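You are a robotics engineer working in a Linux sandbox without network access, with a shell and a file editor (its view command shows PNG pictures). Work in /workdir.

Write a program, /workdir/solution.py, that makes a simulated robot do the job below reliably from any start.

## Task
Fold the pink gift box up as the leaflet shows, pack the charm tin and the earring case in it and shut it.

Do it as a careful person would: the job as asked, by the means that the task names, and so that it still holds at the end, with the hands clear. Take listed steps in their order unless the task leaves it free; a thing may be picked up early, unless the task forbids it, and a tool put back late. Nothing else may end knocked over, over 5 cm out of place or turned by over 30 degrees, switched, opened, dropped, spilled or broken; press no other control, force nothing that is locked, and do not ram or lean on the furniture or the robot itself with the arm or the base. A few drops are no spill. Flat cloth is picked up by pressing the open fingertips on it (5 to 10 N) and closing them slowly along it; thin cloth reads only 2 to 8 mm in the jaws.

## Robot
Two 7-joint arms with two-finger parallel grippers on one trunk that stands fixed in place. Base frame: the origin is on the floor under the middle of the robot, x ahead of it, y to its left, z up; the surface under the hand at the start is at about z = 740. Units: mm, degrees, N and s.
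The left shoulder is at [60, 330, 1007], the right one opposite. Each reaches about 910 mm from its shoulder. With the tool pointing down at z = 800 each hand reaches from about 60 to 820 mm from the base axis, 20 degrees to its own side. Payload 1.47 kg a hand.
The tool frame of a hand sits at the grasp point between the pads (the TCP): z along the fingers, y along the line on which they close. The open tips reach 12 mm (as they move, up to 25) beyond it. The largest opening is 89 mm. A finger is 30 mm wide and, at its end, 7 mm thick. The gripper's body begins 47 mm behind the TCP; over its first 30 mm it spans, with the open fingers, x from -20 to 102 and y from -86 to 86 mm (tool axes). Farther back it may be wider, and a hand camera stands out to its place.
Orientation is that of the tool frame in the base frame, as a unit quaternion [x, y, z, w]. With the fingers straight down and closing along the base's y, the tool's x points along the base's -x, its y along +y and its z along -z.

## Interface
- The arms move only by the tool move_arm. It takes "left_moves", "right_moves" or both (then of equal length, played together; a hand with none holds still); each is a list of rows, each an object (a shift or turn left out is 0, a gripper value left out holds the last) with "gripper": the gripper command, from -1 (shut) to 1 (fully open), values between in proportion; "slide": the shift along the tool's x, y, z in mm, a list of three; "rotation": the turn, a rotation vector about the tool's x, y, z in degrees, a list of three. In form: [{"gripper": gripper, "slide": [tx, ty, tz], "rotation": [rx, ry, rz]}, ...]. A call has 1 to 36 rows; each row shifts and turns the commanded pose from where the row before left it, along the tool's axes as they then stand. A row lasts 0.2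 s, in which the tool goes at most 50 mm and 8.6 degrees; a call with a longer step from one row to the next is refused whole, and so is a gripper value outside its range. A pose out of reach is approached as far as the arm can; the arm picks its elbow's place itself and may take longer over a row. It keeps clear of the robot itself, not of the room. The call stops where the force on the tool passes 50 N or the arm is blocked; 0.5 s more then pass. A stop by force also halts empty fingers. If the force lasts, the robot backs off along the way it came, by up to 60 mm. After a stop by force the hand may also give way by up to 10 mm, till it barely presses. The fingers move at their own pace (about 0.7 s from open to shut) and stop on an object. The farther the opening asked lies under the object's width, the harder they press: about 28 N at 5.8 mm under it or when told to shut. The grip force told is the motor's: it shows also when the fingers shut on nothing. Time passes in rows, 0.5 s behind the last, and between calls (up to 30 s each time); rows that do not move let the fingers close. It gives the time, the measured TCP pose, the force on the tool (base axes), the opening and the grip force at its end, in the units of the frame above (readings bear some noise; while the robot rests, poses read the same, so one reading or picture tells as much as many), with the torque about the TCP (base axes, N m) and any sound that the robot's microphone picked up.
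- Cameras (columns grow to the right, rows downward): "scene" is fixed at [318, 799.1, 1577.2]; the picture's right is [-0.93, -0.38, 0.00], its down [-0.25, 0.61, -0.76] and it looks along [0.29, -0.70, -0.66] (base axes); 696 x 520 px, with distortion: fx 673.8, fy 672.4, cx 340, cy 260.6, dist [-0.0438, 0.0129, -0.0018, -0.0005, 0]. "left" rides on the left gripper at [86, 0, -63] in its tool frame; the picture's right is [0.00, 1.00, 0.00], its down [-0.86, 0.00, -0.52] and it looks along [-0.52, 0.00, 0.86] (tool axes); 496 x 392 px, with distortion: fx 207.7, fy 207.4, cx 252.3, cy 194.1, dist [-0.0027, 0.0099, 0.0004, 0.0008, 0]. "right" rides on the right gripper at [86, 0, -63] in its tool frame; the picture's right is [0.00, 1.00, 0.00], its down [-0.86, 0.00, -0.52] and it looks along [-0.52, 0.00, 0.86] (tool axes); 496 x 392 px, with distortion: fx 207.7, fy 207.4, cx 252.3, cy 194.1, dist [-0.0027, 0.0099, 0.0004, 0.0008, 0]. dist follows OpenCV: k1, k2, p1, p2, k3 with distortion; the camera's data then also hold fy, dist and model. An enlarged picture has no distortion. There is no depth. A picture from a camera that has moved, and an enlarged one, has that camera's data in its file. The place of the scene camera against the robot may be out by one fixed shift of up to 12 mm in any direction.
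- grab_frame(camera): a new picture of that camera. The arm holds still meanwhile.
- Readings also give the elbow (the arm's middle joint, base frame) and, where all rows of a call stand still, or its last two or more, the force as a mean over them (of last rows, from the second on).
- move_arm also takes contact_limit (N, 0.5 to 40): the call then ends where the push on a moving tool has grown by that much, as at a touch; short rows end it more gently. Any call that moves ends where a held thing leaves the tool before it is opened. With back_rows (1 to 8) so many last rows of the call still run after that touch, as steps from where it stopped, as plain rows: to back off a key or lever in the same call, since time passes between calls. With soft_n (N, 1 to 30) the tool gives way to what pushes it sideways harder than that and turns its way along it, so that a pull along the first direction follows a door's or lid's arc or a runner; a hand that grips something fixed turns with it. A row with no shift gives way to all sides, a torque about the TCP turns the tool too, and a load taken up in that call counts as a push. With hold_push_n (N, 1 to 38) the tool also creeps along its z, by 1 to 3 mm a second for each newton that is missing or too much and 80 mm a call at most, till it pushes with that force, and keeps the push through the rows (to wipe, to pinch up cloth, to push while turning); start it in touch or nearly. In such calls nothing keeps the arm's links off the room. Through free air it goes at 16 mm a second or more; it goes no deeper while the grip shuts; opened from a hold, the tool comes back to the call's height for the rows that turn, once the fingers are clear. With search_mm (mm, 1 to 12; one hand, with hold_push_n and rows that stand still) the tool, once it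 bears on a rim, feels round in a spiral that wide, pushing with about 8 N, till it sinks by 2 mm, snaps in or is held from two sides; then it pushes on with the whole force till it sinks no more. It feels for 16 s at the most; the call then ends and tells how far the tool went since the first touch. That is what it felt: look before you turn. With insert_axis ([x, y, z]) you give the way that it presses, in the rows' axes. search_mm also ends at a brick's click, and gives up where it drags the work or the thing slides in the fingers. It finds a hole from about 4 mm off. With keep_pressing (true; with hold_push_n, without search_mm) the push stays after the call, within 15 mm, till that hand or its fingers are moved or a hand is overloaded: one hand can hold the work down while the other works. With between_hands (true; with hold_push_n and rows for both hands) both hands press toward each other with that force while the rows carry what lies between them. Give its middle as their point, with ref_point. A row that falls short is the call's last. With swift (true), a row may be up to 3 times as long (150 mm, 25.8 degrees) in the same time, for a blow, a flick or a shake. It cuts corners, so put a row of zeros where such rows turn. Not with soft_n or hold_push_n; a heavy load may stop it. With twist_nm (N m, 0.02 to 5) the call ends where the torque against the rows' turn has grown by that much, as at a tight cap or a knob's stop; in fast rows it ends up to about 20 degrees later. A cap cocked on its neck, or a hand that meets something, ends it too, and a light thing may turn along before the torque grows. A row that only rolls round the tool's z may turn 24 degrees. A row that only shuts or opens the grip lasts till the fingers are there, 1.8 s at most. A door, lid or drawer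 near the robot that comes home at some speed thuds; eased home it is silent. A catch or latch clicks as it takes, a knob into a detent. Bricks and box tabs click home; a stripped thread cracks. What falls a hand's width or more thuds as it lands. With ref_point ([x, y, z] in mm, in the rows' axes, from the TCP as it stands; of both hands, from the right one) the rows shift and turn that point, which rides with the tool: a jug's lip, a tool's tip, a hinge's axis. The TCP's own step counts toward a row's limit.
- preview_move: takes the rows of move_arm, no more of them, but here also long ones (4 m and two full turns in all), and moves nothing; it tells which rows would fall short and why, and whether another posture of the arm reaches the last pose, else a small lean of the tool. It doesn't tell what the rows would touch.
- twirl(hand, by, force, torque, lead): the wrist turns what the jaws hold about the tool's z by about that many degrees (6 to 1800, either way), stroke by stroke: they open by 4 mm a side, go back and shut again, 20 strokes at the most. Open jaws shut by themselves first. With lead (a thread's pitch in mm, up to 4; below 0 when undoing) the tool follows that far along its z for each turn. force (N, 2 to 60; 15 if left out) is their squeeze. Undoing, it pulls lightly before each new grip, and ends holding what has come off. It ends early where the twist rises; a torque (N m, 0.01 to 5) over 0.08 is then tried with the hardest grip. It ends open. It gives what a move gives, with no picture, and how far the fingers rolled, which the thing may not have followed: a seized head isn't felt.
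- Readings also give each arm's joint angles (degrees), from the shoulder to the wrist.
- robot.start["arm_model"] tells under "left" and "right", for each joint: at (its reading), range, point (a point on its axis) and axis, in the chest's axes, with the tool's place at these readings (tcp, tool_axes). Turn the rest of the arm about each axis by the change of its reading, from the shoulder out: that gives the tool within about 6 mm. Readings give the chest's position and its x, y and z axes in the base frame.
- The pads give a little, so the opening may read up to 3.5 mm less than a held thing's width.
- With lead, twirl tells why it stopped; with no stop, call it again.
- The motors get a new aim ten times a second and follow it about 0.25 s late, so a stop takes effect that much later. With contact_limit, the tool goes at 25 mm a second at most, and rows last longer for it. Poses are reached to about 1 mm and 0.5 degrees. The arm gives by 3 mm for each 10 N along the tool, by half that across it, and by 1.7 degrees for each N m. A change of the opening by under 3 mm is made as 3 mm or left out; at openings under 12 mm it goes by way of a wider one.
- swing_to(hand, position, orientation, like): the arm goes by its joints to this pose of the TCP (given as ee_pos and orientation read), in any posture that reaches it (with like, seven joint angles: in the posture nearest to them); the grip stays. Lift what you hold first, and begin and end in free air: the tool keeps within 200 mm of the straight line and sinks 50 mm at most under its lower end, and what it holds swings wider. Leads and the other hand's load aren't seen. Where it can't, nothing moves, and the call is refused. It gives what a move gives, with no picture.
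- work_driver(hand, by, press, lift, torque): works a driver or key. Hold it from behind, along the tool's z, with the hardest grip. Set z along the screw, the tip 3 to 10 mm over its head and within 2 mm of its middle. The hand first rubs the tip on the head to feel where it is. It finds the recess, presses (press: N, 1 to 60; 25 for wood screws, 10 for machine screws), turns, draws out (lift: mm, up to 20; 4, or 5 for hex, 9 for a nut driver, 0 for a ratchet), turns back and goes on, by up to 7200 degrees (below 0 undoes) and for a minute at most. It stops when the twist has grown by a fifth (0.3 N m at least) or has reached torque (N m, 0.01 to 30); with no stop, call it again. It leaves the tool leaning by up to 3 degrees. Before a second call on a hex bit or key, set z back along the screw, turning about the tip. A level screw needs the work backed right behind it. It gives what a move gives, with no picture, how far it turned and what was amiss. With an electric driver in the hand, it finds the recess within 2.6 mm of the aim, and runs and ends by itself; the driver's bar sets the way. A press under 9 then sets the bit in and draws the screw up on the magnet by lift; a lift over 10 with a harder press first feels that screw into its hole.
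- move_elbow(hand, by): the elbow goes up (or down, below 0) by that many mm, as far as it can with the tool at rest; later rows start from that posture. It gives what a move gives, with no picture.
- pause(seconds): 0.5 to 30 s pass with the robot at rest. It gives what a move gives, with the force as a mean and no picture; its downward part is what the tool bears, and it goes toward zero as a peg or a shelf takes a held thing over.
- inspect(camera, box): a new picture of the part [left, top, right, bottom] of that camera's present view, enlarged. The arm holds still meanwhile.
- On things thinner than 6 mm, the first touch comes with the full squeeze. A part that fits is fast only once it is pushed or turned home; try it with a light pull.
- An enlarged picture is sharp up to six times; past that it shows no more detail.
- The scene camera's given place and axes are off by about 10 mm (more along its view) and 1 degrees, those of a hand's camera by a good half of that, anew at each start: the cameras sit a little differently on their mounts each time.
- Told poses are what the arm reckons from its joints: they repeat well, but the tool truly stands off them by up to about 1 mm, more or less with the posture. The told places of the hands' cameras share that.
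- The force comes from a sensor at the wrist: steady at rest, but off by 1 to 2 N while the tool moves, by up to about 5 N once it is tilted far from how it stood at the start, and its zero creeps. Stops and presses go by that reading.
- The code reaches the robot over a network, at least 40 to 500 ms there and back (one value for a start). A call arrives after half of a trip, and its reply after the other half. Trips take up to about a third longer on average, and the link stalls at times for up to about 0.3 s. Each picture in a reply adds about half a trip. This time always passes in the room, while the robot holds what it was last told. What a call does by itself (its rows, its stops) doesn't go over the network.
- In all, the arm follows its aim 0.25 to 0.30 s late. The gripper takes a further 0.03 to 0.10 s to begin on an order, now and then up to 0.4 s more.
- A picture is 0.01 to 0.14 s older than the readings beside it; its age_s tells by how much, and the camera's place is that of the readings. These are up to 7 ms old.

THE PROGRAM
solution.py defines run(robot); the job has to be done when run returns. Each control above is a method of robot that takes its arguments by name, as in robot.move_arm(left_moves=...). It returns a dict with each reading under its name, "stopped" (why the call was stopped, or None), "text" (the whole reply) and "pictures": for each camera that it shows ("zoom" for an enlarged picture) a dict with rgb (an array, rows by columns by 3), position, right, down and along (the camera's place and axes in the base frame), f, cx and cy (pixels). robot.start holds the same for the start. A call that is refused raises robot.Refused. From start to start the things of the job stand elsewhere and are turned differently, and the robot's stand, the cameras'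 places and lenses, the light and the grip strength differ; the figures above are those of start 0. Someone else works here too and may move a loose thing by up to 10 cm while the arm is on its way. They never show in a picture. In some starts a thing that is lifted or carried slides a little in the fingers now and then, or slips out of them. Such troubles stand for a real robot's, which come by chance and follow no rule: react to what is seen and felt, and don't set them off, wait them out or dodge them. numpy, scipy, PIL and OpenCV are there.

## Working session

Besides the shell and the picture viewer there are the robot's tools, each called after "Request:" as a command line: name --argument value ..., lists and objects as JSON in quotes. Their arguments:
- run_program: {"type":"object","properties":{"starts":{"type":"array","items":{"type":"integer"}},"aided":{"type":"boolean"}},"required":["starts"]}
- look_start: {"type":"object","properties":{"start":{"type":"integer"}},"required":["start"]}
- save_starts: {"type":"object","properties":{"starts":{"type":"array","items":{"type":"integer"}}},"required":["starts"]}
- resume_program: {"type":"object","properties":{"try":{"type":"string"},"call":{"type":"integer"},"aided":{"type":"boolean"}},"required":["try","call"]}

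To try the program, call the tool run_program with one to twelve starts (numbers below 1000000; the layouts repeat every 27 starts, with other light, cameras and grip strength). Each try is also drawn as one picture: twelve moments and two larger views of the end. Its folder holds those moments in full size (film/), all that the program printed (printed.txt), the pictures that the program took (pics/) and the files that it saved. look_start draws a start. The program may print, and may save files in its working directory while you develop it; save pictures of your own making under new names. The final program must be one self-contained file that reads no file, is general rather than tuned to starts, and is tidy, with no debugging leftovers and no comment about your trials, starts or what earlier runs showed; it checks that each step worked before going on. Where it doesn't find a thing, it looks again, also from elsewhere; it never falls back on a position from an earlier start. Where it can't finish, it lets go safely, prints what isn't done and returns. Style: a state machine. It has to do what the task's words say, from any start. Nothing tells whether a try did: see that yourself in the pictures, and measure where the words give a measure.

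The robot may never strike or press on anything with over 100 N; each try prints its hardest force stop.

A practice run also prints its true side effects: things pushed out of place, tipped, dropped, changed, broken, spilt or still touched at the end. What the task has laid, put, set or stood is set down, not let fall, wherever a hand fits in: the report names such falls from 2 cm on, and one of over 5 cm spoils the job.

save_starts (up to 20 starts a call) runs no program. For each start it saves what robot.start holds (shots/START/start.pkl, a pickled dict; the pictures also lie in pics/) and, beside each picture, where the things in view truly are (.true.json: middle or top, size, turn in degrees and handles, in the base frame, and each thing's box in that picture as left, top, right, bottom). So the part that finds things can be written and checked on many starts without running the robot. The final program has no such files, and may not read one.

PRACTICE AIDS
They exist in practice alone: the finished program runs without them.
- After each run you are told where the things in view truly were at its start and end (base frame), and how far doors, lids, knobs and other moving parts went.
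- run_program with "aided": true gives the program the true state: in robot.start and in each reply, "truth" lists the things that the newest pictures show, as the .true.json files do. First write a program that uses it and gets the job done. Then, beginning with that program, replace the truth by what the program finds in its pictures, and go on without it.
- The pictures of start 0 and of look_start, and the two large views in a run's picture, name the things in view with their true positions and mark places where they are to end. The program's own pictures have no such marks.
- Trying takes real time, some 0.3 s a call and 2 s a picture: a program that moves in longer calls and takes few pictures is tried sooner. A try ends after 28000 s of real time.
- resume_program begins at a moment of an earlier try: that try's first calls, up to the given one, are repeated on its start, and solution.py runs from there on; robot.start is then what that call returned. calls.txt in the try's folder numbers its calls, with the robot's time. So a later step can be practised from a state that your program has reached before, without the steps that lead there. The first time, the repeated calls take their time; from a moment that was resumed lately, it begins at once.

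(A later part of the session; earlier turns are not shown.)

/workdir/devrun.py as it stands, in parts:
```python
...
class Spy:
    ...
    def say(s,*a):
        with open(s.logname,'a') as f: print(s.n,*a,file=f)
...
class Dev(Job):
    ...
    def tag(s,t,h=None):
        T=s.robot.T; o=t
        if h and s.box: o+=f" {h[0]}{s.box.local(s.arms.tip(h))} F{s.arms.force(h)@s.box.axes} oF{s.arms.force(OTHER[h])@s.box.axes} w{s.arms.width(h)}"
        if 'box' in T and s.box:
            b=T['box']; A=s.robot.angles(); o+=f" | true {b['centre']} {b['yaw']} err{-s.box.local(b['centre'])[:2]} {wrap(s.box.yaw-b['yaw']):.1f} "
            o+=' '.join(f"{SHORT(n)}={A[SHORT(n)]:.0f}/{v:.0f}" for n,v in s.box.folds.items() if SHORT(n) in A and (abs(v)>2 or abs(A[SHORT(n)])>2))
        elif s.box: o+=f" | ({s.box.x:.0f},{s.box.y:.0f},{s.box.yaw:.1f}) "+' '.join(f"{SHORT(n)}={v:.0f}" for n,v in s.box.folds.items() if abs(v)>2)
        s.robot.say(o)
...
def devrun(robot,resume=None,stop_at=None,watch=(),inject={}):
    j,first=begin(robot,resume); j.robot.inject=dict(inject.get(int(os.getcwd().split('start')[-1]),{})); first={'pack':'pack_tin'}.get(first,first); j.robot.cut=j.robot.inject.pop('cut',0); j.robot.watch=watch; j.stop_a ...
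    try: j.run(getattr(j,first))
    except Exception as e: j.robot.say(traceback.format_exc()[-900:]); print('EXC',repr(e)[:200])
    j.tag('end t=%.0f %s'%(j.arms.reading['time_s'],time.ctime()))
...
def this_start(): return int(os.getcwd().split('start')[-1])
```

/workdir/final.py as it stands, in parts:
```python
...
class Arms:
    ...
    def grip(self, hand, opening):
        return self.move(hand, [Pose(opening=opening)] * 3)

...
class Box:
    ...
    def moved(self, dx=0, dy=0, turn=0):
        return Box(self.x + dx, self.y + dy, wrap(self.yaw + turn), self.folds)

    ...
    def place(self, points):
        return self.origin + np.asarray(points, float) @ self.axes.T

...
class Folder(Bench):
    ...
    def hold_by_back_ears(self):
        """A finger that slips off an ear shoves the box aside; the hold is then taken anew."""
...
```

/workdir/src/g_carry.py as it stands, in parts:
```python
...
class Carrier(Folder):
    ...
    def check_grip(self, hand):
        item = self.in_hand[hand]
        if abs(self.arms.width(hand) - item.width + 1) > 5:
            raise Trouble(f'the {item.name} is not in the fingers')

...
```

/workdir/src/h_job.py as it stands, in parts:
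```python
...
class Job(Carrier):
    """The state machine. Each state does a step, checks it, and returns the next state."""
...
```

```bash
cd /workdir; cp solution.py solution_devstub2.py; cat > solution.py <<'E'
exec(open('/workdir/devrun.py').read())
DROPS={1:([(108,3),(75,3)],[-93,-55]),2:([(95,3),(65,3)],[-70,-45]),3:([(85,3),(80,3)],[-76,-62]),
       5:([(100,3),(60,3)],[-88,-58]),6:([(82,3)],[-100,-66]),7:([(75,3)],[-73,-40]),10:([(104,3),(78,3)],[-85,-64]),
       0:([(62,3)],[-52]),13:([(58,3)],[-60]),16:([(88,3),(68,3)],[-68]),24:([(72,3)],[-48]),20:([(98,3)],[-79,-56])}
EARS={0:10,13:11,16:9,24:12,20:-13,5:10}
def run(robot):
    tin,case=DROPS[this_start()]; todo={TIN:list(tin),CASE:[(-31,y) for y in case]}; ears=[EARS.get(this_start(),0)]
    def carry_to(s,hand,point,height,axes=None):
        item=s.in_hand[hand]
        if height==66 and axes is not None and todo[item]:
            at=todo[item].pop(0); Job.carry_to(s,hand,s.box.place((*at,0)),66,axes)
            s.robot.say('   !! DROP',item.name,at); s.arms.grip(hand,WIDE); s.arms.grip(hand,SHUT); s.check_grip(hand)
        return Job.carry_to(s,hand,point,height,axes)
    def hold(s):
        if ears and ears[0]:
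            s.robot.say('   !! EAR OFFSET',ears[0]); s.box=s.box.moved(*(s.box.axes@X*ears.pop())[:2])
        Job.hold_by_back_ears(s); s.tag('held',LEFT)
    Dev.carry_to=carry_to; Dev.hold_by_back_ears=hold
    devrun(robot)
E
```

```text
(no output)
```

Request:
run_program --starts '[0,1,2,3,5,6,7,10,13,16,20,24]' --aided true

```text
start 0: the program ran to its end; ended at 1042 s after 419 calls; force stops 0; side effects: set case was dropped, not set down; charm tin was let fall 4 cm into its place; earring case was let fall 5 cm into its place; picture: runs/075_start0/film.png
truly, at the start (base frame, mm): pink gift box middle [689.0, 12.0, 741.0], turned 39.0 degrees; charm tin middle [753.0, 349.0, 748.0], turned 38.0 degrees; pink gift box inside top [687.0, 14.0, 743.0], turned 39.0 degrees; earring case middle [634.0, -217.0, 748.0], turned 26.0 degrees; pink gift box left side middle [606.0, -56.0, 741.0], turned to -0.0 degrees (shut 90.0, open 0.0); pink gift box left back ear middle [548.0, 15.0, 741.0], turned to 0.0 degrees (shut 90.0, open 0.0); pink gift box left front ear middle [665.0, -127.0, 741.0], turned to -0.0 degrees (shut 90.0, open 0.0); pink gift box left lid wing middle [499.0, 92.0, 741.0], turned to 0.0 degrees (shut 90.0, open 0.0)
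truly, at the end (base frame, mm): pink gift box back wall middle [517.0, 81.0, 767.0], turned to 87.5 degrees (shut 90.0, open 0.0); pink gift box wall top middle [514.0, -50.0, 793.0], turned to 89.0 degrees (shut 90.0, open 0.0); pink gift box front wall middle [514.0, -53.0, 767.0], turned to 89.4 degrees (shut 90.0, open 0.0); pink gift box inner wall middle [514.0, -46.0, 767.0], turned to 90.2 degrees (shut 90.0, open 0.0); pink gift box lid flap middle [514.0, -42.0, 771.0], turned to 87.0 degrees (shut 90.0, open 0.0); pink gift box lid middle [515.0, 21.0, 792.0], turned to 92.7 degrees (shut 90.0, open 0.0)
truly, parts that move: pink gift box left side turns from 90 (shut) to 0 (open) degrees: -0 at the start, -0.1 to 135.5 on the way, 89.3 at the end; pink gift box left back ear turns from 90 (shut) to 0 (open) degrees: 0 at the start, -2.1 to 172 on the way, 89.5 at the end; pink gift box left front ear turns from 90 (shut) to 0 (open) degrees: -0 at the start, -2.1 to 152 on the way, 89.6 at the end; pink gift box left lid wing turns from 90 (shut) to 0 (open) degrees: 0 at the start, 0 to 172 on the way, 90.6 at the end; pink gift box lid flap turns from 90 (shut) to 0 (open) degrees: 0 at the start, 0 to 121.1 on the way, 87 at the end; pink gift box lid turns from 90 (shut) to 0 (open) degrees: -0 at the start, -0.3 to 92.7 on the way, 92.7 at the end; pink gift box right lid wing turns from 90 (shut) to 0 (open) degrees: 0 at the start, 0 to 172 on the way, 90.1 at the end; pink gift box back wall turns from 90 (shut) to 0 (open) degrees: -0 at the start, -0.7 to 90.5 on the way, 87.5 at the end
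log 120
Trouble in making room: the earring case is not in the fingers
Trouble in packing the charm tin: the charm tin is not in the fingers
Trouble in packing the earring case: the earring case is not in the fingers

start 1: the program ran to its end; ended at 992 s after 417 calls; force stops 0; side effects: set case was dropped, not set down; charm tin was let fall 4 cm into its place; earring case was let fall 6 cm into its place; picture: runs/075_start1/film.png
truly, at the start (base frame, mm): pink gift box middle [537.0, -32.0, 741.0], turned -117.0 degrees; charm tin middle [664.0, 202.0, 748.0], turned 140.0 degrees; pink gift box inside top [538.0, -33.0, 743.0], turned -117.0 degrees; earring case middle [655.0, -305.0, 748.0], turned -122.0 degrees; pink gift box right side middle [489.0, -128.0, 741.0], turned to -0.0 degrees (shut 90.0, open 0.0); pink gift box right front ear middle [406.0, -86.0, 741.0], turned to -0.0 degrees (shut 90.0, open 0.0); capsule sign middle [690.0, 610.0, 788.0], turned -90.0 degrees; pink gift box right back ear middle [571.0, -169.0, 741.0], turned to 0.0 degrees (shut 90.0, open 0.0); sign rest middle [690.0, 610.0, 751.0], turned -90.0 degrees; pink gift box front wall middle [454.0, 9.0, 741.0], turned to -0.0 degrees (shut 90.0, open 0.0); pink gift box wall top middle [429.0, 22.0, 741.0], turned to -0.0 degrees (shut 90.0, open 0.0); pink gift box inner wall middle [403.0, 35.0, 741.0], turned to -0.0 degrees (shut 90.0, open 0.0); pink gift box back wall middle [619.0, -74.0, 741.0], turned to -0.0 degrees (shut 90.0, open 0.0); pink gift box right lid wing middle [657.0, -200.0, 741.0], turned to 0.0 degrees (shut 90.0, open 0.0); pink gift box lid middle [697.0, -113.0, 741.0], turned to -0.0 degrees (shut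 90.0, open 0.0); pink gift box left side middle [585.0, 64.0, 741.0], turned to -0.0 degrees (shut 90.0, open 0.0)
truly, at the end (base frame, mm): pink gift box inside top [504.0, -26.0, 743.0], turned 0.0 degrees; pink gift box wall top middle [504.0, -92.0, 793.0], turned to 90.0 degrees (shut 90.0, open 0.0); pink gift box front wall middle [504.0, -95.0, 767.0], turned to 89.4 degrees (shut 90.0, open 0.0); pink gift box inner wall middle [504.0, -88.0, 767.0], turned to 89.2 degrees (shut 90.0, open 0.0); pink gift box lid flap middle [504.0, -83.0, 770.0], turned to 86.7 degrees (shut 90.0, open 0.0); capsule sign middle [690.0, 610.0, 788.0], turned -90.0 degrees; pink gift box lid middle [504.0, -21.0, 792.0], turned to 93.0 degrees (shut 90.0, open 0.0); pink gift box back wall middle [504.0, 40.0, 767.0], turned to 87.6 degrees (shut 90.0, open 0.0); pink gift box left lid wing middle [427.0, -24.0, 773.0], turned to 91.2 degrees (shut 90.0, open 0.0); pink gift box left side middle [422.0, -28.0, 767.0], turned to 89.3 degrees (shut 90.0, open 0.0)
truly, parts that move: pink gift box right side turns from 90 (shut) to 0 (open) degrees: -0 at the start, -0 to 135.1 on the way, 89.3 at the end; pink gift box right front ear turns from 90 (shut) to 0 (open) degrees: -0 at the start, -1.6 to 150.8 on the way, 89.6 at the end; pink gift box right back ear turns from 90 (shut) to 0 (open) degrees: 0 at the start, -1.6 to 172 on the way, 89.5 at the end; pink gift box front wall turns from 90 (shut) to 0 (open) degrees: -0 at the start, -0 to 90.5 on the way, 89.4 at the end; pink gift box wall top turns from 90 (shut) to 0 (open) degrees: -0 at the start, -0 to 92.4 on the way, 90 at the end; pink gift box inner wall turns from 90 (shut) to 0 (open) degrees: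 -0 at the start, -0 to 110.7 on the way, 89.2 at the end; pink gift box back wall turns from 90 (shut) to 0 (open) degrees: -0 at the start, -0.6 to 90.5 on the way, 87.6 at the end; pink gift box right lid wing turns from 90 (shut) to 0 (open) degrees: 0 at the start, 0 to 172 on the way, 91 at the end
log 115
Trouble in making room: the charm tin is not in the fingers
Trouble in packing the charm tin: the charm tin is not in the fingers
Trouble in packing the charm tin: the charm tin is not in the fingers
Trouble in packing the earring case: the earring case is not in the fingers
Trouble in packing the earring case: the earring case is not in the fingers

start 2: the program ran to its end; ended at 927 s after 411 calls; force stops 0; side effects: set tin was dropped, not set down; set case was dropped, not set down; charm tin was let fall 6 cm into its place; earring case was let fall 6 cm into its place; picture: runs/075_start2/film.png
truly, at the start (base frame, mm): pink gift box middle [580.0, -91.0, 741.0], turned -76.0 degrees; charm tin middle [467.0, 352.0, 748.0], turned 115.0 degrees; pink gift box inside top [582.0, -91.0, 743.0], turned -76.0 degrees; earring case middle [590.0, -328.0, 748.0], turned -106.0 degrees; pink gift box right front ear middle [517.0, -218.0, 741.0], turned to -0.0 degrees (shut 90.0, open 0.0); pink gift box inner wall middle [435.0, -129.0, 741.0], turned to -0.0 degrees (shut 90.0, open 0.0); pink gift box wall top middle [463.0, -122.0, 741.0], turned to -0.0 degrees (shut 90.0, open 0.0); pink gift box front wall middle [491.0, -114.0, 741.0], turned to -0.0 degrees (shut 90.0, open 0.0); pink gift box right side middle [607.0, -195.0, 741.0], turned to -0.0 degrees (shut 90.0, open 0.0); pink gift box left front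 ear middle [464.0, -11.0, 741.0], turned to -0.0 degrees (shut 90.0, open 0.0); pink gift box left side middle [553.0, 12.0, 741.0], turned to -0.0 degrees (shut 90.0, open 0.0); pink gift box right back ear middle [696.0, -172.0, 741.0], turned to 0.0 degrees (shut 90.0, open 0.0); pink gift box back wall middle [669.0, -68.0, 741.0], turned to -0.0 degrees (shut 90.0, open 0.0); pink gift box left back ear middle [642.0, 35.0, 741.0], turned to 0.0 degrees (shut 90.0, open 0.0); pink gift box right lid wing middle [780.0, -139.0, 741.0], turned to 0.0 degrees (shut 90.0, open 0.0); pink gift box lid middle [754.0, -47.0, 741.0], turned to -0.0 degrees (shut 90.0, open 0.0)
truly, at the end (base frame, mm): pink gift box inside top [506.0, -22.0, 743.0], turned 0.0 degrees; pink gift box wall top middle [506.0, -88.0, 792.0], turned to 90.7 degrees (shut 90.0, open 0.0); pink gift box front wall middle [506.0, -91.0, 767.0], turned to 89.4 degrees (shut 90.0, open 0.0); pink gift box inner wall middle [506.0, -84.0, 767.0], turned to 88.5 degrees (shut 90.0, open 0.0); pink gift box lid flap middle [506.0, -79.0, 770.0], turned to 86.4 degrees (shut 90.0, open 0.0); pink gift box back wall middle [506.0, 43.0, 767.0], turned to 87.6 degrees (shut 90.0, open 0.0); pink gift box lid middle [506.0, -17.0, 792.0], turned to 93.3 degrees (shut 90.0, open 0.0); pink gift box left side middle [425.0, -24.0, 767.0], turned to 90.7 degrees (shut 90.0, open 0.0); pink gift box left lid wing middle [429.0, -20.0, 773.0], turned to 90.4 degrees (shut 90.0, open 0.0)
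truly, parts that move: pink gift box right front ear turns from 90 (shut) to 0 (open) degrees: -0 at the start, -0.7 to 151.9 on the way, 89.6 at the end; pink gift box inner wall turns from 90 (shut) to 0 (open) degrees: -0 at the start, -0 to 111.1 on the way, 88.5 at the end; pink gift box wall top turns from 90 (shut) to 0 (open) degrees: -0 at the start, -0 to 93.7 on the way, 90.7 at the end; pink gift box front wall turns from 90 (shut) to 0 (open) degrees: -0 at the start, -0 to 90.5 on the way, 89.4 at the end; pink gift box right side turns from 90 (shut) to 0 (open) degrees: -0 at the start, -0 to 134.5 on the way, 90.7 at the end; pink gift box left front ear turns from 90 (shut) to 0 (open) degrees: -0 at the start, -2.2 to 150.3 on the way, 89.6 at the end; pink gift box left side turns from 90 (shut) to 0 (open) degrees: -0 at the start, -0.1 to 135.5 on the way, 90.7 at the end; pink gift box right back ear turns from 90 (shut) to 0 (open) degrees: 0 at the start, -0.7 to 172 on the way, 89.5 at the end
log 114
Trouble in packing the charm tin: the charm tin is not in the fingers
Trouble in packing the charm tin: the charm tin is not in the fingers
Trouble in packing the charm tin: the charm tin is not in the fingers
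Trouble in packing the earring case: the earring case is not in the fingers
Trouble in packing the earring case: the earring case is not in the fingers

start 3: the program ran to its end; ended at 931 s after 417 calls; force stops 0; side effects: charm tin was let fall 3 cm into its place; picture: runs/075_start3/film.png
truly, at the start (base frame, mm): pink gift box middle [506.0, 16.0, 741.0], turned -86.0 degrees; charm tin middle [467.0, 224.0, 748.0], turned 131.0 degrees; pink gift box inside top [507.0, 16.0, 743.0], turned -86.0 degrees; earring case middle [488.0, -201.0, 748.0], turned -133.0 degrees; pink gift box right front ear middle [422.0, -98.0, 741.0], turned to -0.0 degrees (shut 90.0, open 0.0); pink gift box right side middle [514.0, -91.0, 741.0], turned to -0.0 degrees (shut 90.0, open 0.0); pink gift box left side middle [497.0, 123.0, 741.0], turned to -0.0 degrees (shut 90.0, open 0.0); pink gift box left front ear middle [405.0, 116.0, 741.0], turned to -0.0 degrees (shut 90.0, open 0.0); pink gift box left back ear middle [589.0, 130.0, 741.0], turned to 0.0 degrees (shut 90.0, open 0.0); pink gift box right back ear middle [605.0, -83.0, 741.0], turned to 0.0 degrees (shut 90.0, open 0.0); pink gift box front wall middle [414.0, 9.0, 741.0], turned to -0.0 degrees (shut 90.0, open 0.0); pink gift box wall top middle [385.0, 7.0, 741.0], turned to -0.0 degrees (shut 90.0, open 0.0); pink gift box inner wall middle [356.0, 4.0, 741.0], turned to -0.0 degrees (shut 90.0, open 0.0); pink gift box left lid wing middle [680.0, 126.0, 741.0], turned to 0.0 degrees (shut 90.0, open 0.0); pink gift box back wall middle [598.0, 23.0, 741.0], turned to -0.0 degrees (shut 90.0, open 0.0); pink gift box right lid wing middle [695.0, -65.0, 741.0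], turned to 0.0 degrees (shut 90.0, open 0.0)
truly, at the end (base frame, mm): pink gift box inside top [505.0, -23.0, 743.0], turned 0.0 degrees; pink gift box wall top middle [506.0, -89.0, 793.0], turned to 89.2 degrees (shut 90.0, open 0.0); pink gift box front wall middle [506.0, -92.0, 767.0], turned to 89.4 degrees (shut 90.0, open 0.0); pink gift box inner wall middle [506.0, -85.0, 767.0], turned to 90.0 degrees (shut 90.0, open 0.0); pink gift box lid flap middle [506.0, -80.0, 770.0], turned to 86.8 degrees (shut 90.0, open 0.0); pink gift box back wall middle [505.0, 43.0, 767.0], turned to 87.7 degrees (shut 90.0, open 0.0); pink gift box lid middle [505.0, -18.0, 792.0], turned to 92.9 degrees (shut 90.0, open 0.0); pink gift box left lid wing middle [428.0, -21.0, 773.0], turned to 90.6 degrees (shut 90.0, open 0.0); pink gift box left side middle [424.0, -25.0, 767.0], turned to 89.3 degrees (shut 90.0, open 0.0)
truly, parts that move: pink gift box right front ear turns from 90 (shut) to 0 (open) degrees: -0 at the start, -1.7 to 150.6 on the way, 89.6 at the end; pink gift box right side turns from 90 (shut) to 0 (open) degrees: -0 at the start, -0 to 135.2 on the way, 89.3 at the end; pink gift box left side turns from 90 (shut) to 0 (open) degrees: -0 at the start, -0 to 135.5 on the way, 89.3 at the end; pink gift box left front ear turns from 90 (shut) to 0 (open) degrees: -0 at the start, -2.2 to 153.4 on the way, 89.6 at the end; pink gift box left back ear turns from 90 (shut) to 0 (open) degrees: 0 at the start, -2.2 to 172 on the way, 89.4 at the end; pink gift box right back ear turns from 90 (shut) to 0 (open) degrees: 0 at the start, -1.7 to 172 on the way, 89.4 at the end; pink gift box front wall turns from 90 (shut) to 0 (open) degrees: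 -0 at the start, -0 to 90.5 on the way, 89.4 at the end; pink gift box wall top turns from 90 (shut) to 0 (open) degrees: -0 at the start, -0 to 91.2 on the way, 89.2 at the end
log 121
Trouble in packing the charm tin: the charm tin is not in the fingers
Trouble in packing the charm tin: the charm tin is not in the fingers
Trouble in packing the earring case: the earring case is not in the fingers
Trouble in packing the earring case: the earring case is not in the fingers

start 5: the program ran to its end; ended at 1167 s after 538 calls; force stops 0; side effects: set case was dropped, not set down; set tin was dropped, not set down; charm tin was let fall 6 cm into its place; earring case was let fall 6 cm into its place; picture: runs/075_start5/film.png
truly, at the start (base frame, mm): pink gift box middle [500.0, -112.0, 741.0], turned -72.0 degrees; charm tin middle [533.0, 123.0, 748.0], turned -159.0 degrees; pink gift box inside top [502.0, -112.0, 743.0], turned -72.0 degrees; earring case middle [409.0, -348.0, 748.0], turned 99.0 degrees; pink gift box left side middle [467.0, -10.0, 741.0], turned to -0.0 degrees (shut 90.0, open 0.0); pink gift box left back ear middle [555.0, 18.0, 741.0], turned to 0.0 degrees (shut 90.0, open 0.0); pink gift box left front ear middle [379.0, -38.0, 741.0], turned to -0.0 degrees (shut 90.0, open 0.0); pink gift box right front ear middle [444.0, -242.0, 741.0], turned to -0.0 degrees (shut 90.0, open 0.0); pink gift box left lid wing middle [644.0, 35.0, 741.0], turned to 0.0 degrees (shut 90.0, open 0.0); pink gift box right side middle [533.0, -214.0, 741.0], turned to -0.0 degrees (shut 90.0, open 0.0); pink gift box back wall middle [588.0, -84.0, 741.0], turned to -0.0 degrees (shut 90.0, open 0.0); pink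 gift box front wall middle [412.0, -140.0, 741.0], turned to -0.0 degrees (shut 90.0, open 0.0); pink gift box wall top middle [385.0, -149.0, 741.0], turned to -0.0 degrees (shut 90.0, open 0.0); pink gift box inner wall middle [357.0, -158.0, 741.0], turned to -0.0 degrees (shut 90.0, open 0.0); pink gift box lid middle [671.0, -57.0, 741.0], turned to -0.0 degrees (shut 90.0, open 0.0); pink gift box right back ear middle [620.0, -186.0, 741.0], turned to 0.0 degrees (shut 90.0, open 0.0)
truly, at the end (base frame, mm): pink gift box middle [505.0, -23.0, 741.0], turned 0.0 degrees; charm tin middle [546.0, -22.0, 751.0], turned 170.0 degrees; pink gift box inside top [505.0, -21.0, 743.0], turned 0.0 degrees; earring case middle [475.0, -162.0, 748.0], turned -90.0 degrees; pink gift box lid flap middle [506.0, 188.0, 856.0], turned to 62.3 degrees (shut 90.0, open 0.0); pink gift box left lid wing middle [429.0, 131.0, 820.0], turned to 90.5 degrees (shut 90.0, open 0.0); pink gift box lid middle [506.0, 139.0, 802.0], turned to 0.9 degrees (shut 90.0, open 0.0); pink gift box right lid wing middle [582.0, 131.0, 820.0], turned to 90.6 degrees (shut 90.0, open 0.0); pink gift box wall top middle [505.0, -86.0, 793.0], turned to 90.0 degrees (shut 90.0, open 0.0); pink gift box front wall middle [505.0, -89.0, 767.0], turned to 89.4 degrees (shut 90.0, open 0.0); pink gift box inner wall middle [505.0, -82.0, 767.0], turned to 89.2 degrees (shut 90.0, open 0.0); pink gift box right front ear middle [558.0, -86.0, 767.0], turned to 89.6 degrees (shut 90.0, open 0.0); pink gift box back wall middle [505.0, 66.0, 755.0], turned to 32.0 degrees (shut 90.0, open 0.0); pink gift box left back ear middle [452.0, 41.0, 767.0], turned to 90.2 degrees (shut 90.0, open 0.0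); pink gift box left side middle [423.0, -22.0, 767.0], turned to 89.2 degrees (shut 90.0, open 0.0)
truly, parts that move: pink gift box left side turns from 90 (shut) to 0 (open) degrees: -0 at the start, -0.1 to 135.9 on the way, 89.2 at the end; pink gift box left back ear turns from 90 (shut) to 0 (open) degrees: 0 at the start, -2.8 to 172 on the way, 90.2 at the end; pink gift box left front ear turns from 90 (shut) to 0 (open) degrees: -0 at the start, -2.8 to 152.8 on the way, 89.6 at the end; pink gift box right front ear turns from 90 (shut) to 0 (open) degrees: -0 at the start, -2.8 to 149.5 on the way, 89.6 at the end; pink gift box left lid wing turns from 90 (shut) to 0 (open) degrees: 0 at the start, 0 to 172 on the way, 90.5 at the end; pink gift box right side turns from 90 (shut) to 0 (open) degrees: -0 at the start, -0.1 to 135.9 on the way, 89.2 at the end; pink gift box back wall turns from 90 (shut) to 0 (open) degrees: -0 at the start, -0.6 to 86 on the way, 32 at the end; pink gift box front wall turns from 90 (shut) to 0 (open) degrees: -0 at the start, -0 to 90.6 on the way, 89.4 at the end
log 113
Trouble in packing the charm tin: the charm tin is not in the fingers
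Trouble in packing the charm tin: the charm tin is not in the fingers
Trouble in packing the earring case: the earring case is not in the fingers
Trouble in packing the earring case: the earring case does not lie free to be taken
Trouble in packing the earring case: the earring case does not lie free to be taken
Trouble in packing the earring case: the earring case does not lie free to be taken
Trouble in packing the earring case: the earring case does not lie free to be taken
Trouble in packing the earring case: the earring case does not lie free to be taken
Not done: packing the earring case; checking the contents; shutting the lid

start 6: the program ran to its end; ended at 1042 s after 427 calls; force stops 0; side effects: charm tin was let fall 5 cm into its place; picture: runs/075_start6/film.png
truly, at the start (base frame, mm): pink gift box middle [555.0, 91.0, 741.0], turned -121.0 degrees; charm tin middle [622.0, 329.0, 748.0], turned 15.0 degrees; pink gift box inside top [557.0, 90.0, 743.0], turned -121.0 degrees; earring case middle [485.0, -234.0, 748.0], turned -120.0 degrees; pink gift box left front ear middle [531.0, 230.0, 741.0], turned to -0.0 degrees (shut 90.0, open 0.0); pink gift box inner wall middle [427.0, 168.0, 741.0], turned to -0.0 degrees (shut 90.0, open 0.0); pink gift box wall top middle [451.0, 153.0, 741.0], turned to -0.0 degrees (shut 90.0, open 0.0); pink gift box front wall middle [476.0, 138.0, 741.0], turned to -0.0 degrees (shut 90.0, open 0.0); pink gift box left side middle [610.0, 183.0, 741.0], turned to -0.0 degrees (shut 90.0, open 0.0); pink gift box right front ear middle [421.0, 47.0, 741.0], turned to -0.0 degrees (shut 90.0, open 0.0); pink gift box right side middle [500.0, -1.0, 741.0], turned to -0.0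 degrees (shut 90.0, open 0.0); pink gift box right back ear middle [579.0, -48.0, 741.0], turned to 0.0 degrees (shut 90.0, open 0.0); pink gift box left back ear middle [689.0, 136.0, 741.0], turned to 0.0 degrees (shut 90.0, open 0.0); pink gift box right lid wing middle [663.0, -85.0, 741.0], turned to 0.0 degrees (shut 90.0, open 0.0); pink gift box back wall middle [634.0, 44.0, 741.0], turned to -0.0 degrees (shut 90.0, open 0.0)
truly, at the end (base frame, mm): pink gift box inside top [506.0, -24.0, 743.0], turned -1.0 degrees; pink gift box wall top middle [506.0, -89.0, 793.0], turned to 88.9 degrees (shut 90.0, open 0.0); pink gift box front wall middle [505.0, -93.0, 767.0], turned to 89.4 degrees (shut 90.0, open 0.0); pink gift box inner wall middle [506.0, -86.0, 767.0], turned to 90.3 degrees (shut 90.0, open 0.0); pink gift box lid flap middle [506.0, -81.0, 769.0], turned to 86.0 degrees (shut 90.0, open 0.0); pink gift box back wall middle [507.0, 42.0, 767.0], turned to 87.6 degrees (shut 90.0, open 0.0); pink gift box lid middle [507.0, -19.0, 791.0], turned to 93.7 degrees (shut 90.0, open 0.0); pink gift box left side middle [425.0, -25.0, 767.0], turned to 89.5 degrees (shut 90.0, open 0.0); pink gift box left lid wing middle [430.0, -20.0, 772.0], turned to 91.2 degrees (shut 90.0, open 0.0)
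truly, parts that move: pink gift box left front ear turns from 90 (shut) to 0 (open) degrees: -0 at the start, -3 to 152.4 on the way, 89.6 at the end; pink gift box inner wall turns from 90 (shut) to 0 (open) degrees: -0 at the start, -0 to 111.1 on the way, 90.3 at the end; pink gift box wall top turns from 90 (shut) to 0 (open) degrees: -0 at the start, -0 to 91.1 on the way, 88.9 at the end; pink gift box front wall turns from 90 (shut) to 0 (open) degrees: -0 at the start, -0 to 90.5 on the way, 89.4 at the end; pink gift box left side turns from 90 (shut) to 0 (open) degrees: -0 at the start, -0 to 136 on the way, 89.5 at the end; pink gift box right front ear turns from 90 (shut) to 0 (open) degrees: -0 at the start, -2 to 153.4 on the way, 89.6 at the end; pink gift box right side turns from 90 (shut) to 0 (open) degrees: -0 at the start, -0 to 135.4 on the way, 89.5 at the end; pink gift box right back ear turns from 90 (shut) to 0 (open) degrees: 0 at the start, -2 to 172 on the way, 89.6 at the end
log 122
Trouble in packing the charm tin: the charm tin is not in the fingers
Trouble in packing the earring case: the earring case is not in the fingers
Trouble in packing the earring case: the earring case is not in the fingers

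start 7: the program ran to its end; ended at 845 s after 373 calls; force stops 0; side effects: set tin was dropped, not set down; set case was dropped, not set down; charm tin was let fall 6 cm into its place; earring case was let fall 6 cm into its place; picture: runs/075_start7/film.png
truly, at the start (base frame, mm): pink gift box middle [647.0, -49.0, 741.0], turned 37.0 degrees; charm tin middle [617.0, 275.0, 748.0], turned -156.0 degrees; pink gift box inside top [646.0, -48.0, 743.0], turned 37.0 degrees; earring case middle [487.0, -289.0, 748.0], turned 48.0 degrees; pink gift box lid flap middle [490.0, 160.0, 741.0], turned to 0.0 degrees (shut 90.0, open 0.0); pink gift box left lid wing middle [461.0, 39.0, 741.0], turned to 0.0 degrees (shut 90.0, open 0.0); pink gift box lid middle [539.0, 94.0, 741.0], turned to -0.0 degrees (shut 90.0, open 0.0); pink gift box left side middle [561.0, -114.0, 741.0], turned to -0.0 degrees (shut 90.0, open 0.0); pink gift box left back ear middle [506.0, -40.0, 741.0], turned to 0.0 degrees (shut 90.0, open 0.0); pink gift box right lid wing middle [614.0, 154.0, 741.0], turned to 0.0 degrees (shut 90.0, open 0.0); pink gift box left front ear middle [617.0, -188.0, 741.0], turned to -0.0 degrees (shut 90.0, open 0.0); pink gift box back wall middle [592.0, 24.0, 741.0], turned to -0.0 degrees (shut 90.0, open 0.0); pink gift box right back ear middle [678.0, 88.0, 741.0], turned to 0.0 degrees (shut 90.0, open 0.0); pink gift box front wall middle [703.0, -123.0, 741.0], turned to -0.0 degrees (shut 90.0, open 0.0); pink gift box wall top middle [720.0, -146.0, 741.0], turned to -0.0 degrees (shut 90.0, open 0.0); pink gift box inner wall middle [737.0, -169.0, 741.0], turned to -0.0 degrees (shut 90.0, open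 0.0)
truly, at the end (base frame, mm): pink gift box inside top [506.0, -23.0, 743.0], turned 0.0 degrees; pink gift box wall top middle [506.0, -89.0, 793.0], turned to 89.9 degrees (shut 90.0, open 0.0); pink gift box front wall middle [506.0, -92.0, 767.0], turned to 89.4 degrees (shut 90.0, open 0.0); pink gift box inner wall middle [506.0, -85.0, 767.0], turned to 89.3 degrees (shut 90.0, open 0.0); pink gift box lid flap middle [506.0, -80.0, 770.0], turned to 86.7 degrees (shut 90.0, open 0.0); pink gift box back wall middle [506.0, 43.0, 767.0], turned to 87.5 degrees (shut 90.0, open 0.0); pink gift box lid middle [506.0, -18.0, 792.0], turned to 93.0 degrees (shut 90.0, open 0.0); pink gift box left lid wing middle [429.0, -21.0, 773.0], turned to 90.0 degrees (shut 90.0, open 0.0); pink gift box left side middle [424.0, -25.0, 767.0], turned to 89.3 degrees (shut 90.0, open 0.0)
truly, parts that move: pink gift box lid flap turns from 90 (shut) to 0 (open) degrees: 0 at the start, 0 to 120.9 on the way, 86.7 at the end; pink gift box left lid wing turns from 90 (shut) to 0 (open) degrees: 0 at the start, 0 to 172 on the way, 90 at the end; pink gift box lid turns from 90 (shut) to 0 (open) degrees: -0 at the start, -0.1 to 93 on the way, 93 at the end; pink gift box left side turns from 90 (shut) to 0 (open) degrees: -0 at the start, -0.1 to 135.4 on the way, 89.3 at the end; pink gift box left back ear turns from 90 (shut) to 0 (open) degrees: 0 at the start, -2 to 172 on the way, 89.5 at the end; pink gift box right lid wing turns from 90 (shut) to 0 (open) degrees: 0 at the start, 0 to 172 on the way, 89.8 at the end; pink gift box left front ear turns from 90 (shut) to 0 (open) degrees: -0 at the start, -2 to 151.4 on the way, 89.6 at the end; pink gift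 box back wall turns from 90 (shut) to 0 (open) degrees: -0 at the start, -0.6 to 90.5 on the way, 87.5 at the end
log 116
Trouble in packing the charm tin: the charm tin is not in the fingers
Trouble in packing the earring case: the earring case is not in the fingers
Trouble in packing the earring case: the earring case is not in the fingers

start 10: the program ran to its end; ended at 907 s after 437 calls; force stops 1, the hardest at 50 N; side effects: charm tin was let fall 3 cm into its place; picture: runs/075_start10/film.png
truly, at the start (base frame, mm): pink gift box middle [503.0, 11.0, 741.0], turned -97.0 degrees; charm tin middle [488.0, 207.0, 748.0], turned 98.0 degrees; pink gift box inside top [505.0, 11.0, 743.0], turned -97.0 degrees; earring case middle [537.0, -240.0, 748.0], turned 128.0 degrees; pink gift box left front ear middle [425.0, 129.0, 741.0], turned to -0.0 degrees (shut 90.0, open 0.0); pink gift box left side middle [517.0, 117.0, 741.0], turned to -0.0 degrees (shut 90.0, open 0.0); pink gift box wall top middle [383.0, 27.0, 741.0], turned to -0.0 degrees (shut 90.0, open 0.0); pink gift box front wall middle [411.0, 23.0, 741.0], turned to -0.0 degrees (shut 90.0, open 0.0); pink gift box inner wall middle [355.0, 30.0, 741.0], turned to -0.0 degrees (shut 90.0, open 0.0); pink gift box right front ear middle [398.0, -83.0, 741.0], turned to -0.0 degrees (shut 90.0, open 0.0); pink gift box right side middle [489.0, -95.0, 741.0], turned to -0.0 degrees (shut 90.0, open 0.0); pink gift box left back ear middle [608.0, 105.0, 741.0], turned to 0.0 degrees (shut 90.0, open 0.0); pink gift box right back ear middle [580.0, -107.0, 741.0], turned to 0.0 degrees (shut 90.0, open 0.0); pink gift box back wall middle [595.0,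 -1.0, 741.0], turned to -0.0 degrees (shut 90.0, open 0.0); pink gift box left lid wing middle [696.0, 83.0, 741.0], turned to 0.0 degrees (shut 90.0, open 0.0); pink gift box right lid wing middle [671.0, -108.0, 741.0], turned to 0.0 degrees (shut 90.0, open 0.0)
truly, at the end (base frame, mm): pink gift box inside top [503.0, -25.0, 743.0], turned 1.0 degrees; pink gift box wall top middle [503.0, -90.0, 793.0], turned to 88.9 degrees (shut 90.0, open 0.0); pink gift box front wall middle [503.0, -93.0, 767.0], turned to 89.4 degrees (shut 90.0, open 0.0); pink gift box inner wall middle [503.0, -86.0, 767.0], turned to 90.3 degrees (shut 90.0, open 0.0); pink gift box lid flap middle [503.0, -82.0, 770.0], turned to 86.6 degrees (shut 90.0, open 0.0); pink gift box back wall middle [502.0, 41.0, 767.0], turned to 87.5 degrees (shut 90.0, open 0.0); pink gift box lid middle [502.0, -19.0, 792.0], turned to 93.1 degrees (shut 90.0, open 0.0); pink gift box left side middle [421.0, -27.0, 767.0], turned to 89.3 degrees (shut 90.0, open 0.0); pink gift box left lid wing middle [425.0, -23.0, 773.0], turned to 88.9 degrees (shut 90.0, open 0.0)
truly, parts that move: pink gift box left front ear turns from 90 (shut) to 0 (open) degrees: -0 at the start, -1.5 to 153.5 on the way, 89.6 at the end; pink gift box left side turns from 90 (shut) to 0 (open) degrees: -0 at the start, -0 to 135.1 on the way, 89.3 at the end; pink gift box wall top turns from 90 (shut) to 0 (open) degrees: -0 at the start, -0 to 91.2 on the way, 88.9 at the end; pink gift box front wall turns from 90 (shut) to 0 (open) degrees: -0 at the start, -0 to 90.5 on the way, 89.4 at the end; pink gift box inner wall turns from 90 (shut) to 0 (open) degrees: -0 at the start, -0 to 111 on the way, 90.3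 at the end; pink gift box right front ear turns from 90 (shut) to 0 (open) degrees: -0 at the start, -2.7 to 152.9 on the way, 89.6 at the end; pink gift box right side turns from 90 (shut) to 0 (open) degrees: -0 at the start, -0 to 135.9 on the way, 89.3 at the end; pink gift box left back ear turns from 90 (shut) to 0 (open) degrees: 0 at the start, -1.5 to 172 on the way, 89.5 at the end
log 112
Trouble in folding the lid's wings: the arm was stopped: stopped in row 3 (left hand): the force on the tool passed its limit at 50 N (the readings are from after the stop); the commanded pose is now the measured one
Trouble in packing the charm tin: the charm tin is not in the fingers
Trouble in packing the charm tin: the charm tin is not in the fingers
Trouble in packing the earring case: the earring case is not in the fingers
Trouble in packing the earring case: the earring case is not in the fingers

start 13: the program ran to its end; ended at 905 s after 372 calls; force stops 0; side effects: set tin was dropped, not set down; charm tin was let fall 6 cm into its place; picture: runs/075_start13/film.png
truly, at the start (base frame, mm): pink gift box middle [460.0, -52.0, 741.0], turned -76.0 degrees; charm tin middle [513.0, 204.0, 748.0], turned -74.0 degrees; pink gift box inside top [461.0, -51.0, 743.0], turned -76.0 degrees; earring case middle [527.0, -331.0, 748.0], turned 77.0 degrees; pink gift box right back ear middle [574.0, -134.0, 741.0], turned to 0.0 degrees (shut 90.0, open 0.0); pink gift box right side middle [485.0, -156.0, 741.0], turned to -0.0 degrees (shut 90.0, open 0.0); pink gift box right lid wing middle [659.0, -103.0, 741.0], turned to 0.0 degrees (shut 90.0, open 0.0); pink gift box left side middle [435.0, 52.0, 741.0], turned to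 -0.0 degrees (shut 90.0, open 0.0); pink gift box left front ear middle [345.0, 31.0, 741.0], turned to -0.0 degrees (shut 90.0, open 0.0); pink gift box right front ear middle [395.0, -178.0, 741.0], turned to -0.0 degrees (shut 90.0, open 0.0); pink gift box left back ear middle [524.0, 74.0, 741.0], turned to 0.0 degrees (shut 90.0, open 0.0); pink gift box back wall middle [549.0, -30.0, 741.0], turned to -0.0 degrees (shut 90.0, open 0.0); pink gift box front wall middle [370.0, -73.0, 741.0], turned to -0.0 degrees (shut 90.0, open 0.0); pink gift box lid middle [634.0, -10.0, 741.0], turned to -0.0 degrees (shut 90.0, open 0.0); pink gift box wall top middle [342.0, -80.0, 741.0], turned to -0.0 degrees (shut 90.0, open 0.0); pink gift box inner wall middle [314.0, -87.0, 741.0], turned to -0.0 degrees (shut 90.0, open 0.0)
truly, at the end (base frame, mm): pink gift box inside top [505.0, -35.0, 743.0], turned 4.0 degrees; pink gift box wall top middle [509.0, -100.0, 792.0], turned to 90.6 degrees (shut 90.0, open 0.0); pink gift box front wall middle [509.0, -104.0, 767.0], turned to 89.4 degrees (shut 90.0, open 0.0); pink gift box inner wall middle [509.0, -97.0, 767.0], turned to 88.6 degrees (shut 90.0, open 0.0); pink gift box lid flap middle [508.0, -92.0, 769.0], turned to 86.2 degrees (shut 90.0, open 0.0); pink gift box left side middle [424.0, -42.0, 767.0], turned to 90.7 degrees (shut 90.0, open 0.0); pink gift box left lid wing middle [428.0, -37.0, 772.0], turned to 90.3 degrees (shut 90.0, open 0.0); pink gift box lid middle [505.0, -30.0, 791.0], turned to 93.5 degrees (shut 90.0, open 0.0); pink gift box back wall middle [501.0, 31.0, 767.0], turned to 87.6 degrees (shut 90.0, open 0.0)
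truly, parts that move: pink gift box right back ear turns from 90 (shut) to 0 (open) degrees: 0 at the start, -2 to 172 on the way, 89.5 at the end; pink gift box right side turns from 90 (shut) to 0 (open) degrees: -0 at the start, -0 to 135.4 on the way, 90.8 at the end; pink gift box right lid wing turns from 90 (shut) to 0 (open) degrees: 0 at the start, 0 to 172 on the way, 90.1 at the end; pink gift box left side turns from 90 (shut) to 0 (open) degrees: -0 at the start, -0 to 135 on the way, 90.7 at the end; pink gift box left front ear turns from 90 (shut) to 0 (open) degrees: -0 at the start, -1.4 to 154 on the way, 89.6 at the end; pink gift box right front ear turns from 90 (shut) to 0 (open) degrees: -0 at the start, -2 to 152.5 on the way, 89.6 at the end; pink gift box left back ear turns from 90 (shut) to 0 (open) degrees: 0 at the start, -1.4 to 172 on the way, 89.5 at the end; pink gift box back wall turns from 90 (shut) to 0 (open) degrees: -0 at the start, -0.7 to 90.5 on the way, 87.6 at the end
log 123
Trouble in packing the charm tin: the charm tin is not in the fingers
Trouble in packing the earring case: the earring case is not in the fingers

start 16: the program ran to its end; ended at 1016 s after 435 calls; force stops 0; side effects: set tin was dropped, not set down; charm tin was let fall 6 cm into its place; picture: runs/075_start16/film.png
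truly, at the start (base frame, mm): pink gift box middle [497.0, 69.0, 741.0], turned 81.0 degrees; charm tin middle [507.0, 309.0, 748.0], turned 31.0 degrees; pink gift box inside top [495.0, 70.0, 743.0], turned 81.0 degrees; earring case middle [503.0, -259.0, 748.0], turned -161.0 degrees; pink gift box right back ear middle [424.0, 190.0, 741.0], turned to 0.0 degrees (shut 90.0, open 0.0); pink gift box right side middle [514.0, 175.0, 741.0], turned to -0.0 degrees (shut 90.0, open 0.0); pink gift box right lid wing middle [333.0, 193.0, 741.0], turned to 0.0 degrees (shut 90.0, open 0.0); pink gift box back wall middle [406.0, 84.0, 741.0], turned to -0.0 degrees (shut 90.0, open 0.0); pink gift box right front ear middle [605.0, 160.0, 741.0], turned to -0.0 degrees (shut 90.0, open 0.0); pink gift box lid middle [320.0, 98.0, 741.0], turned to -0.0 degrees (shut 90.0, open 0.0); pink gift box left side middle [480.0, -37.0, 741.0], turned to -0.0 degrees (shut 90.0, open 0.0); pink gift box front wall middle [588.0, 54.0, 741.0], turned to -0.0 degrees (shut 90.0, open 0.0); pink gift box left back ear middle [389.0, -22.0, 741.0], turned to 0.0 degrees (shut 90.0, open 0.0); pink gift box wall top middle [617.0, 50.0, 741.0], turned to 0.0 degrees (shut 90.0, open 0.0); pink gift box left front ear middle [571.0, -51.0, 741.0], turned to -0.0 degrees (shut 90.0, open 0.0); pink gift box lid flap middle [239.0, 111.0, 741.0], turned to -0.0 degrees (shut 90.0, open 0.0)
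truly, at the end (base frame, mm): pink gift box inside top [506.0, -26.0, 743.0], turned 1.0 degrees; pink gift box wall top middle [506.0, -92.0, 793.0], turned to 89.6 degrees (shut 90.0, open 0.0); pink gift box front wall middle [506.0, -95.0, 767.0], turned to 89.4 degrees (shut 90.0, open 0.0); pink gift box inner wall middle [506.0, -88.0, 767.0], turned to 89.6 degrees (shut 90.0, open 0.0); pink gift box lid flap middle [506.0, -83.0, 770.0], turned to 86.7 degrees (shut 90.0, open 0.0); pink gift box lid middle [505.0, -21.0, 792.0], turned to 93.0 degrees (shut 90.0, open 0.0); pink gift box back wall middle [505.0, 40.0, 767.0], turned to 87.5 degrees (shut 90.0, open 0.0); pink gift box left lid wing middle [429.0, -25.0, 773.0], turned to 90.5 degrees (shut 90.0, open 0.0); pink gift box left side middle [424.0, -29.0, 767.0], turned to 89.3 degrees (shut 90.0, open 0.0)
truly, parts that move: pink gift box right back ear turns from 90 (shut) to 0 (open) degrees: 0 at the start, -3.8 to 172 on the way, 89.5 at the end; pink gift box right side turns from 90 (shut) to 0 (open) degrees: -0 at the start, -0 to 136.5 on the way, 89.3 at the end; pink gift box right lid wing turns from 90 (shut) to 0 (open) degrees: 0 at the start, 0 to 172 on the way, 90 at the end; pink gift box back wall turns from 90 (shut) to 0 (open) degrees: -0 at the start, -0.6 to 90.5 on the way, 87.5 at the end; pink gift box right front ear turns from 90 (shut) to 0 (open) degrees: -0 at the start, -3.8 to 149.7 on the way, 89.6 at the end; pink gift box lid turns from 90 (shut) to 0 (open) degrees: -0 at the start, -0.1 to 93 on the way, 93 at the end; pink gift box left side turns from 90 (shut) to 0 (open) degrees: -0 at the start, -0.1 to 136 on the way, 89.3 at the end; pink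 gift box front wall turns from 90 (shut) to 0 (open) degrees: -0 at the start, -0 to 90.5 on the way, 89.4 at the end
log 119
Trouble in packing the charm tin: the charm tin is not in the fingers
Trouble in packing the charm tin: the charm tin is not in the fingers
Trouble in packing the earring case: the earring case is not in the fingers

start 20: the program ran to its end; ended at 901 s after 416 calls; force stops 0; side effects: set case was dropped, not set down; earring case was let fall 5 cm into its place; picture: runs/075_start20/film.png
truly, at the start (base frame, mm): pink gift box middle [524.0, -97.0, 741.0], turned -127.0 degrees; charm tin middle [531.0, 212.0, 748.0], turned 152.0 degrees; pink gift box inside top [525.0, -99.0, 743.0], turned -127.0 degrees; earring case middle [513.0, -324.0, 748.0], turned 32.0 degrees; pink gift box right lid wing middle [610.0, -284.0, 741.0], turned to 0.0 degrees (shut 90.0, open 0.0); pink gift box right back ear middle [532.0, -238.0, 741.0], turned to 0.0 degrees (shut 90.0, open 0.0); pink gift box left front ear middle [516.0, 44.0, 741.0], turned to -0.0 degrees (shut 90.0, open 0.0); pink gift box right side middle [459.0, -183.0, 741.0], turned to -0.0 degrees (shut 90.0, open 0.0); pink gift box inner wall middle [405.0, -6.0, 741.0], turned to -0.0 degrees (shut 90.0, open 0.0); pink gift box lid middle [666.0, -206.0, 741.0], turned to -0.0 degrees (shut 90.0, open 0.0); pink gift box wall top middle [428.0, -24.0, 741.0], turned to -0.0 degrees (shut 90.0, open 0.0); pink gift box back wall middle [597.0, -154.0, 741.0], turned to -0.0 degrees (shut 90.0, open 0.0); pink gift box front wall middle [451.0, -41.0, 741.0], turned to -0.0 degrees (shut 90.0, open 0.0); pink gift box lid flap middle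 [732.0, -257.0, 741.0], turned to 0.0 degrees (shut 90.0, open 0.0); pink gift box left side middle [589.0, -12.0, 741.0], turned to -0.0 degrees (shut 90.0, open 0.0); pink gift box right front ear middle [385.0, -126.0, 741.0], turned to -0.0 degrees (shut 90.0, open 0.0)
truly, at the end (base frame, mm): pink gift box inside top [505.0, -21.0, 743.0], turned 0.0 degrees; pink gift box wall top middle [506.0, -86.0, 792.0], turned to 91.5 degrees (shut 90.0, open 0.0); pink gift box front wall middle [506.0, -90.0, 767.0], turned to 89.4 degrees (shut 90.0, open 0.0); pink gift box inner wall middle [506.0, -82.0, 767.0], turned to 87.7 degrees (shut 90.0, open 0.0); pink gift box lid flap middle [506.0, -78.0, 769.0], turned to 86.2 degrees (shut 90.0, open 0.0); pink gift box back wall middle [505.0, 45.0, 767.0], turned to 87.6 degrees (shut 90.0, open 0.0); pink gift box lid middle [505.0, -16.0, 791.0], turned to 93.5 degrees (shut 90.0, open 0.0); pink gift box left side middle [424.0, -23.0, 767.0], turned to 90.7 degrees (shut 90.0, open 0.0); pink gift box left lid wing middle [428.0, -19.0, 772.0], turned to 89.6 degrees (shut 90.0, open 0.0)
truly, parts that move: pink gift box right lid wing turns from 90 (shut) to 0 (open) degrees: 0 at the start, 0 to 172 on the way, 90.3 at the end; pink gift box right back ear turns from 90 (shut) to 0 (open) degrees: 0 at the start, -2.3 to 172 on the way, 89.5 at the end; pink gift box left front ear turns from 90 (shut) to 0 (open) degrees: -0 at the start, -0.4 to 151.1 on the way, 89.6 at the end; pink gift box right side turns from 90 (shut) to 0 (open) degrees: -0 at the start, -0 to 135.6 on the way, 90.7 at the end; pink gift box inner wall turns from 90 (shut) to 0 (open) degrees: -0 at the start, -0 to 109.7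 on the way, 87.7 at the end; pink gift box lid turns from 90 (shut) to 0 (open) degrees: -0 at the start, -0.1 to 93.5 on the way, 93.5 at the end; pink gift box wall top turns from 90 (shut) to 0 (open) degrees: -0 at the start, -0 to 97.7 on the way, 91.5 at the end; pink gift box back wall turns from 90 (shut) to 0 (open) degrees: -0 at the start, -0.3 to 90.5 on the way, 87.6 at the end
log 117
Trouble in making room: the charm tin is not in the fingers
Trouble in packing the charm tin: the charm tin is not in the fingers
Trouble in packing the earring case: the earring case is not in the fingers
Trouble in packing the earring case: the earring case is not in the fingers

start 24: the program ran to its end; ended at 814 s after 344 calls; force stops 0; side effects: set case was dropped, not set down; charm tin was let fall 5 cm into its place; earring case was let fall 6 cm into its place; picture: runs/075_start24/film.png
truly, at the start (base frame, mm): pink gift box middle [496.0, 67.0, 741.0], turned -100.0 degrees; charm tin middle [588.0, 272.0, 748.0], turned 0.0 degrees; pink gift box inside top [498.0, 67.0, 743.0], turned -100.0 degrees; earring case middle [495.0, -144.0, 748.0], turned -12.0 degrees; pink gift box right side middle [477.0, -39.0, 741.0], turned to -0.0 degrees (shut 90.0, open 0.0); pink gift box right front ear middle [386.0, -22.0, 741.0], turned to -0.0 degrees (shut 90.0, open 0.0); pink gift box left side middle [515.0, 172.0, 741.0], turned to -0.0 degrees (shut 90.0, open 0.0); pink gift box right back ear middle [567.0, -55.0, 741.0], turned to 0.0 degrees (shut 90.0, open 0.0); pink gift box left back ear middle [605.0, 156.0, 741.0], turned to 0.0 degrees (shut 90.0, open 0.0); pink gift box left front ear middle [424.0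, 188.0, 741.0], turned to -0.0 degrees (shut 90.0, open 0.0); pink gift box left lid wing middle [692.0, 129.0, 741.0], turned to 0.0 degrees (shut 90.0, open 0.0); pink gift box front wall middle [405.0, 83.0, 741.0], turned to -0.0 degrees (shut 90.0, open 0.0); pink gift box right lid wing middle [658.0, -60.0, 741.0], turned to 0.0 degrees (shut 90.0, open 0.0); pink gift box wall top middle [377.0, 88.0, 741.0], turned to -0.0 degrees (shut 90.0, open 0.0); pink gift box back wall middle [587.0, 51.0, 741.0], turned to -0.0 degrees (shut 90.0, open 0.0); pink gift box inner wall middle [349.0, 93.0, 741.0], turned to -0.0 degrees (shut 90.0, open 0.0)
truly, at the end (base frame, mm): pink gift box inside top [502.0, -28.0, 743.0], turned -1.0 degrees; pink gift box wall top middle [501.0, -93.0, 792.0], turned to 90.6 degrees (shut 90.0, open 0.0); pink gift box front wall middle [501.0, -96.0, 767.0], turned to 89.4 degrees (shut 90.0, open 0.0); pink gift box inner wall middle [501.0, -89.0, 767.0], turned to 88.6 degrees (shut 90.0, open 0.0); pink gift box lid flap middle [501.0, -85.0, 771.0], turned to 86.9 degrees (shut 90.0, open 0.0); pink gift box lid middle [502.0, -22.0, 792.0], turned to 92.7 degrees (shut 90.0, open 0.0); pink gift box back wall middle [503.0, 38.0, 767.0], turned to 87.5 degrees (shut 90.0, open 0.0); pink gift box left lid wing middle [425.0, -24.0, 773.0], turned to 90.5 degrees (shut 90.0, open 0.0); pink gift box left side middle [420.0, -28.0, 767.0], turned to 89.5 degrees (shut 90.0, open 0.0)
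truly, parts that move: pink gift box right side turns from 90 (shut) to 0 (open) degrees: -0 at the start, -0.1 to 135 on the way, 89.4 at the end; pink gift box right front ear turns from 90 (shut) to 0 (open) degrees: -0 at the start, -1.4 to 153.1 on the way, 89.6 at the end; pink gift box left side turns from 90 (shut) to 0 (open) degrees: -0 at the start, -0 to 135.7 on the way, 89.5 at the end; pink gift box right back ear turns from 90 (shut) to 0 (open) degrees: 0 at the start, -1.4 to 172 on the way, 89.4 at the end; pink gift box left back ear turns from 90 (shut) to 0 (open) degrees: 0 at the start, -2.4 to 171.1 on the way, 89.4 at the end; pink gift box left front ear turns from 90 (shut) to 0 (open) degrees: -0 at the start, -2.4 to 150.4 on the way, 89.6 at the end; pink gift box left lid wing turns from 90 (shut) to 0 (open) degrees: 0 at the start, 0 to 172 on the way, 90.5 at the end; pink gift box front wall turns from 90 (shut) to 0 (open) degrees: -0 at the start, -0 to 90.5 on the way, 89.4 at the end
log 118
Trouble in packing the charm tin: the charm tin is not in the fingers
Trouble in packing the earring case: the earring case is not in the fingers
```

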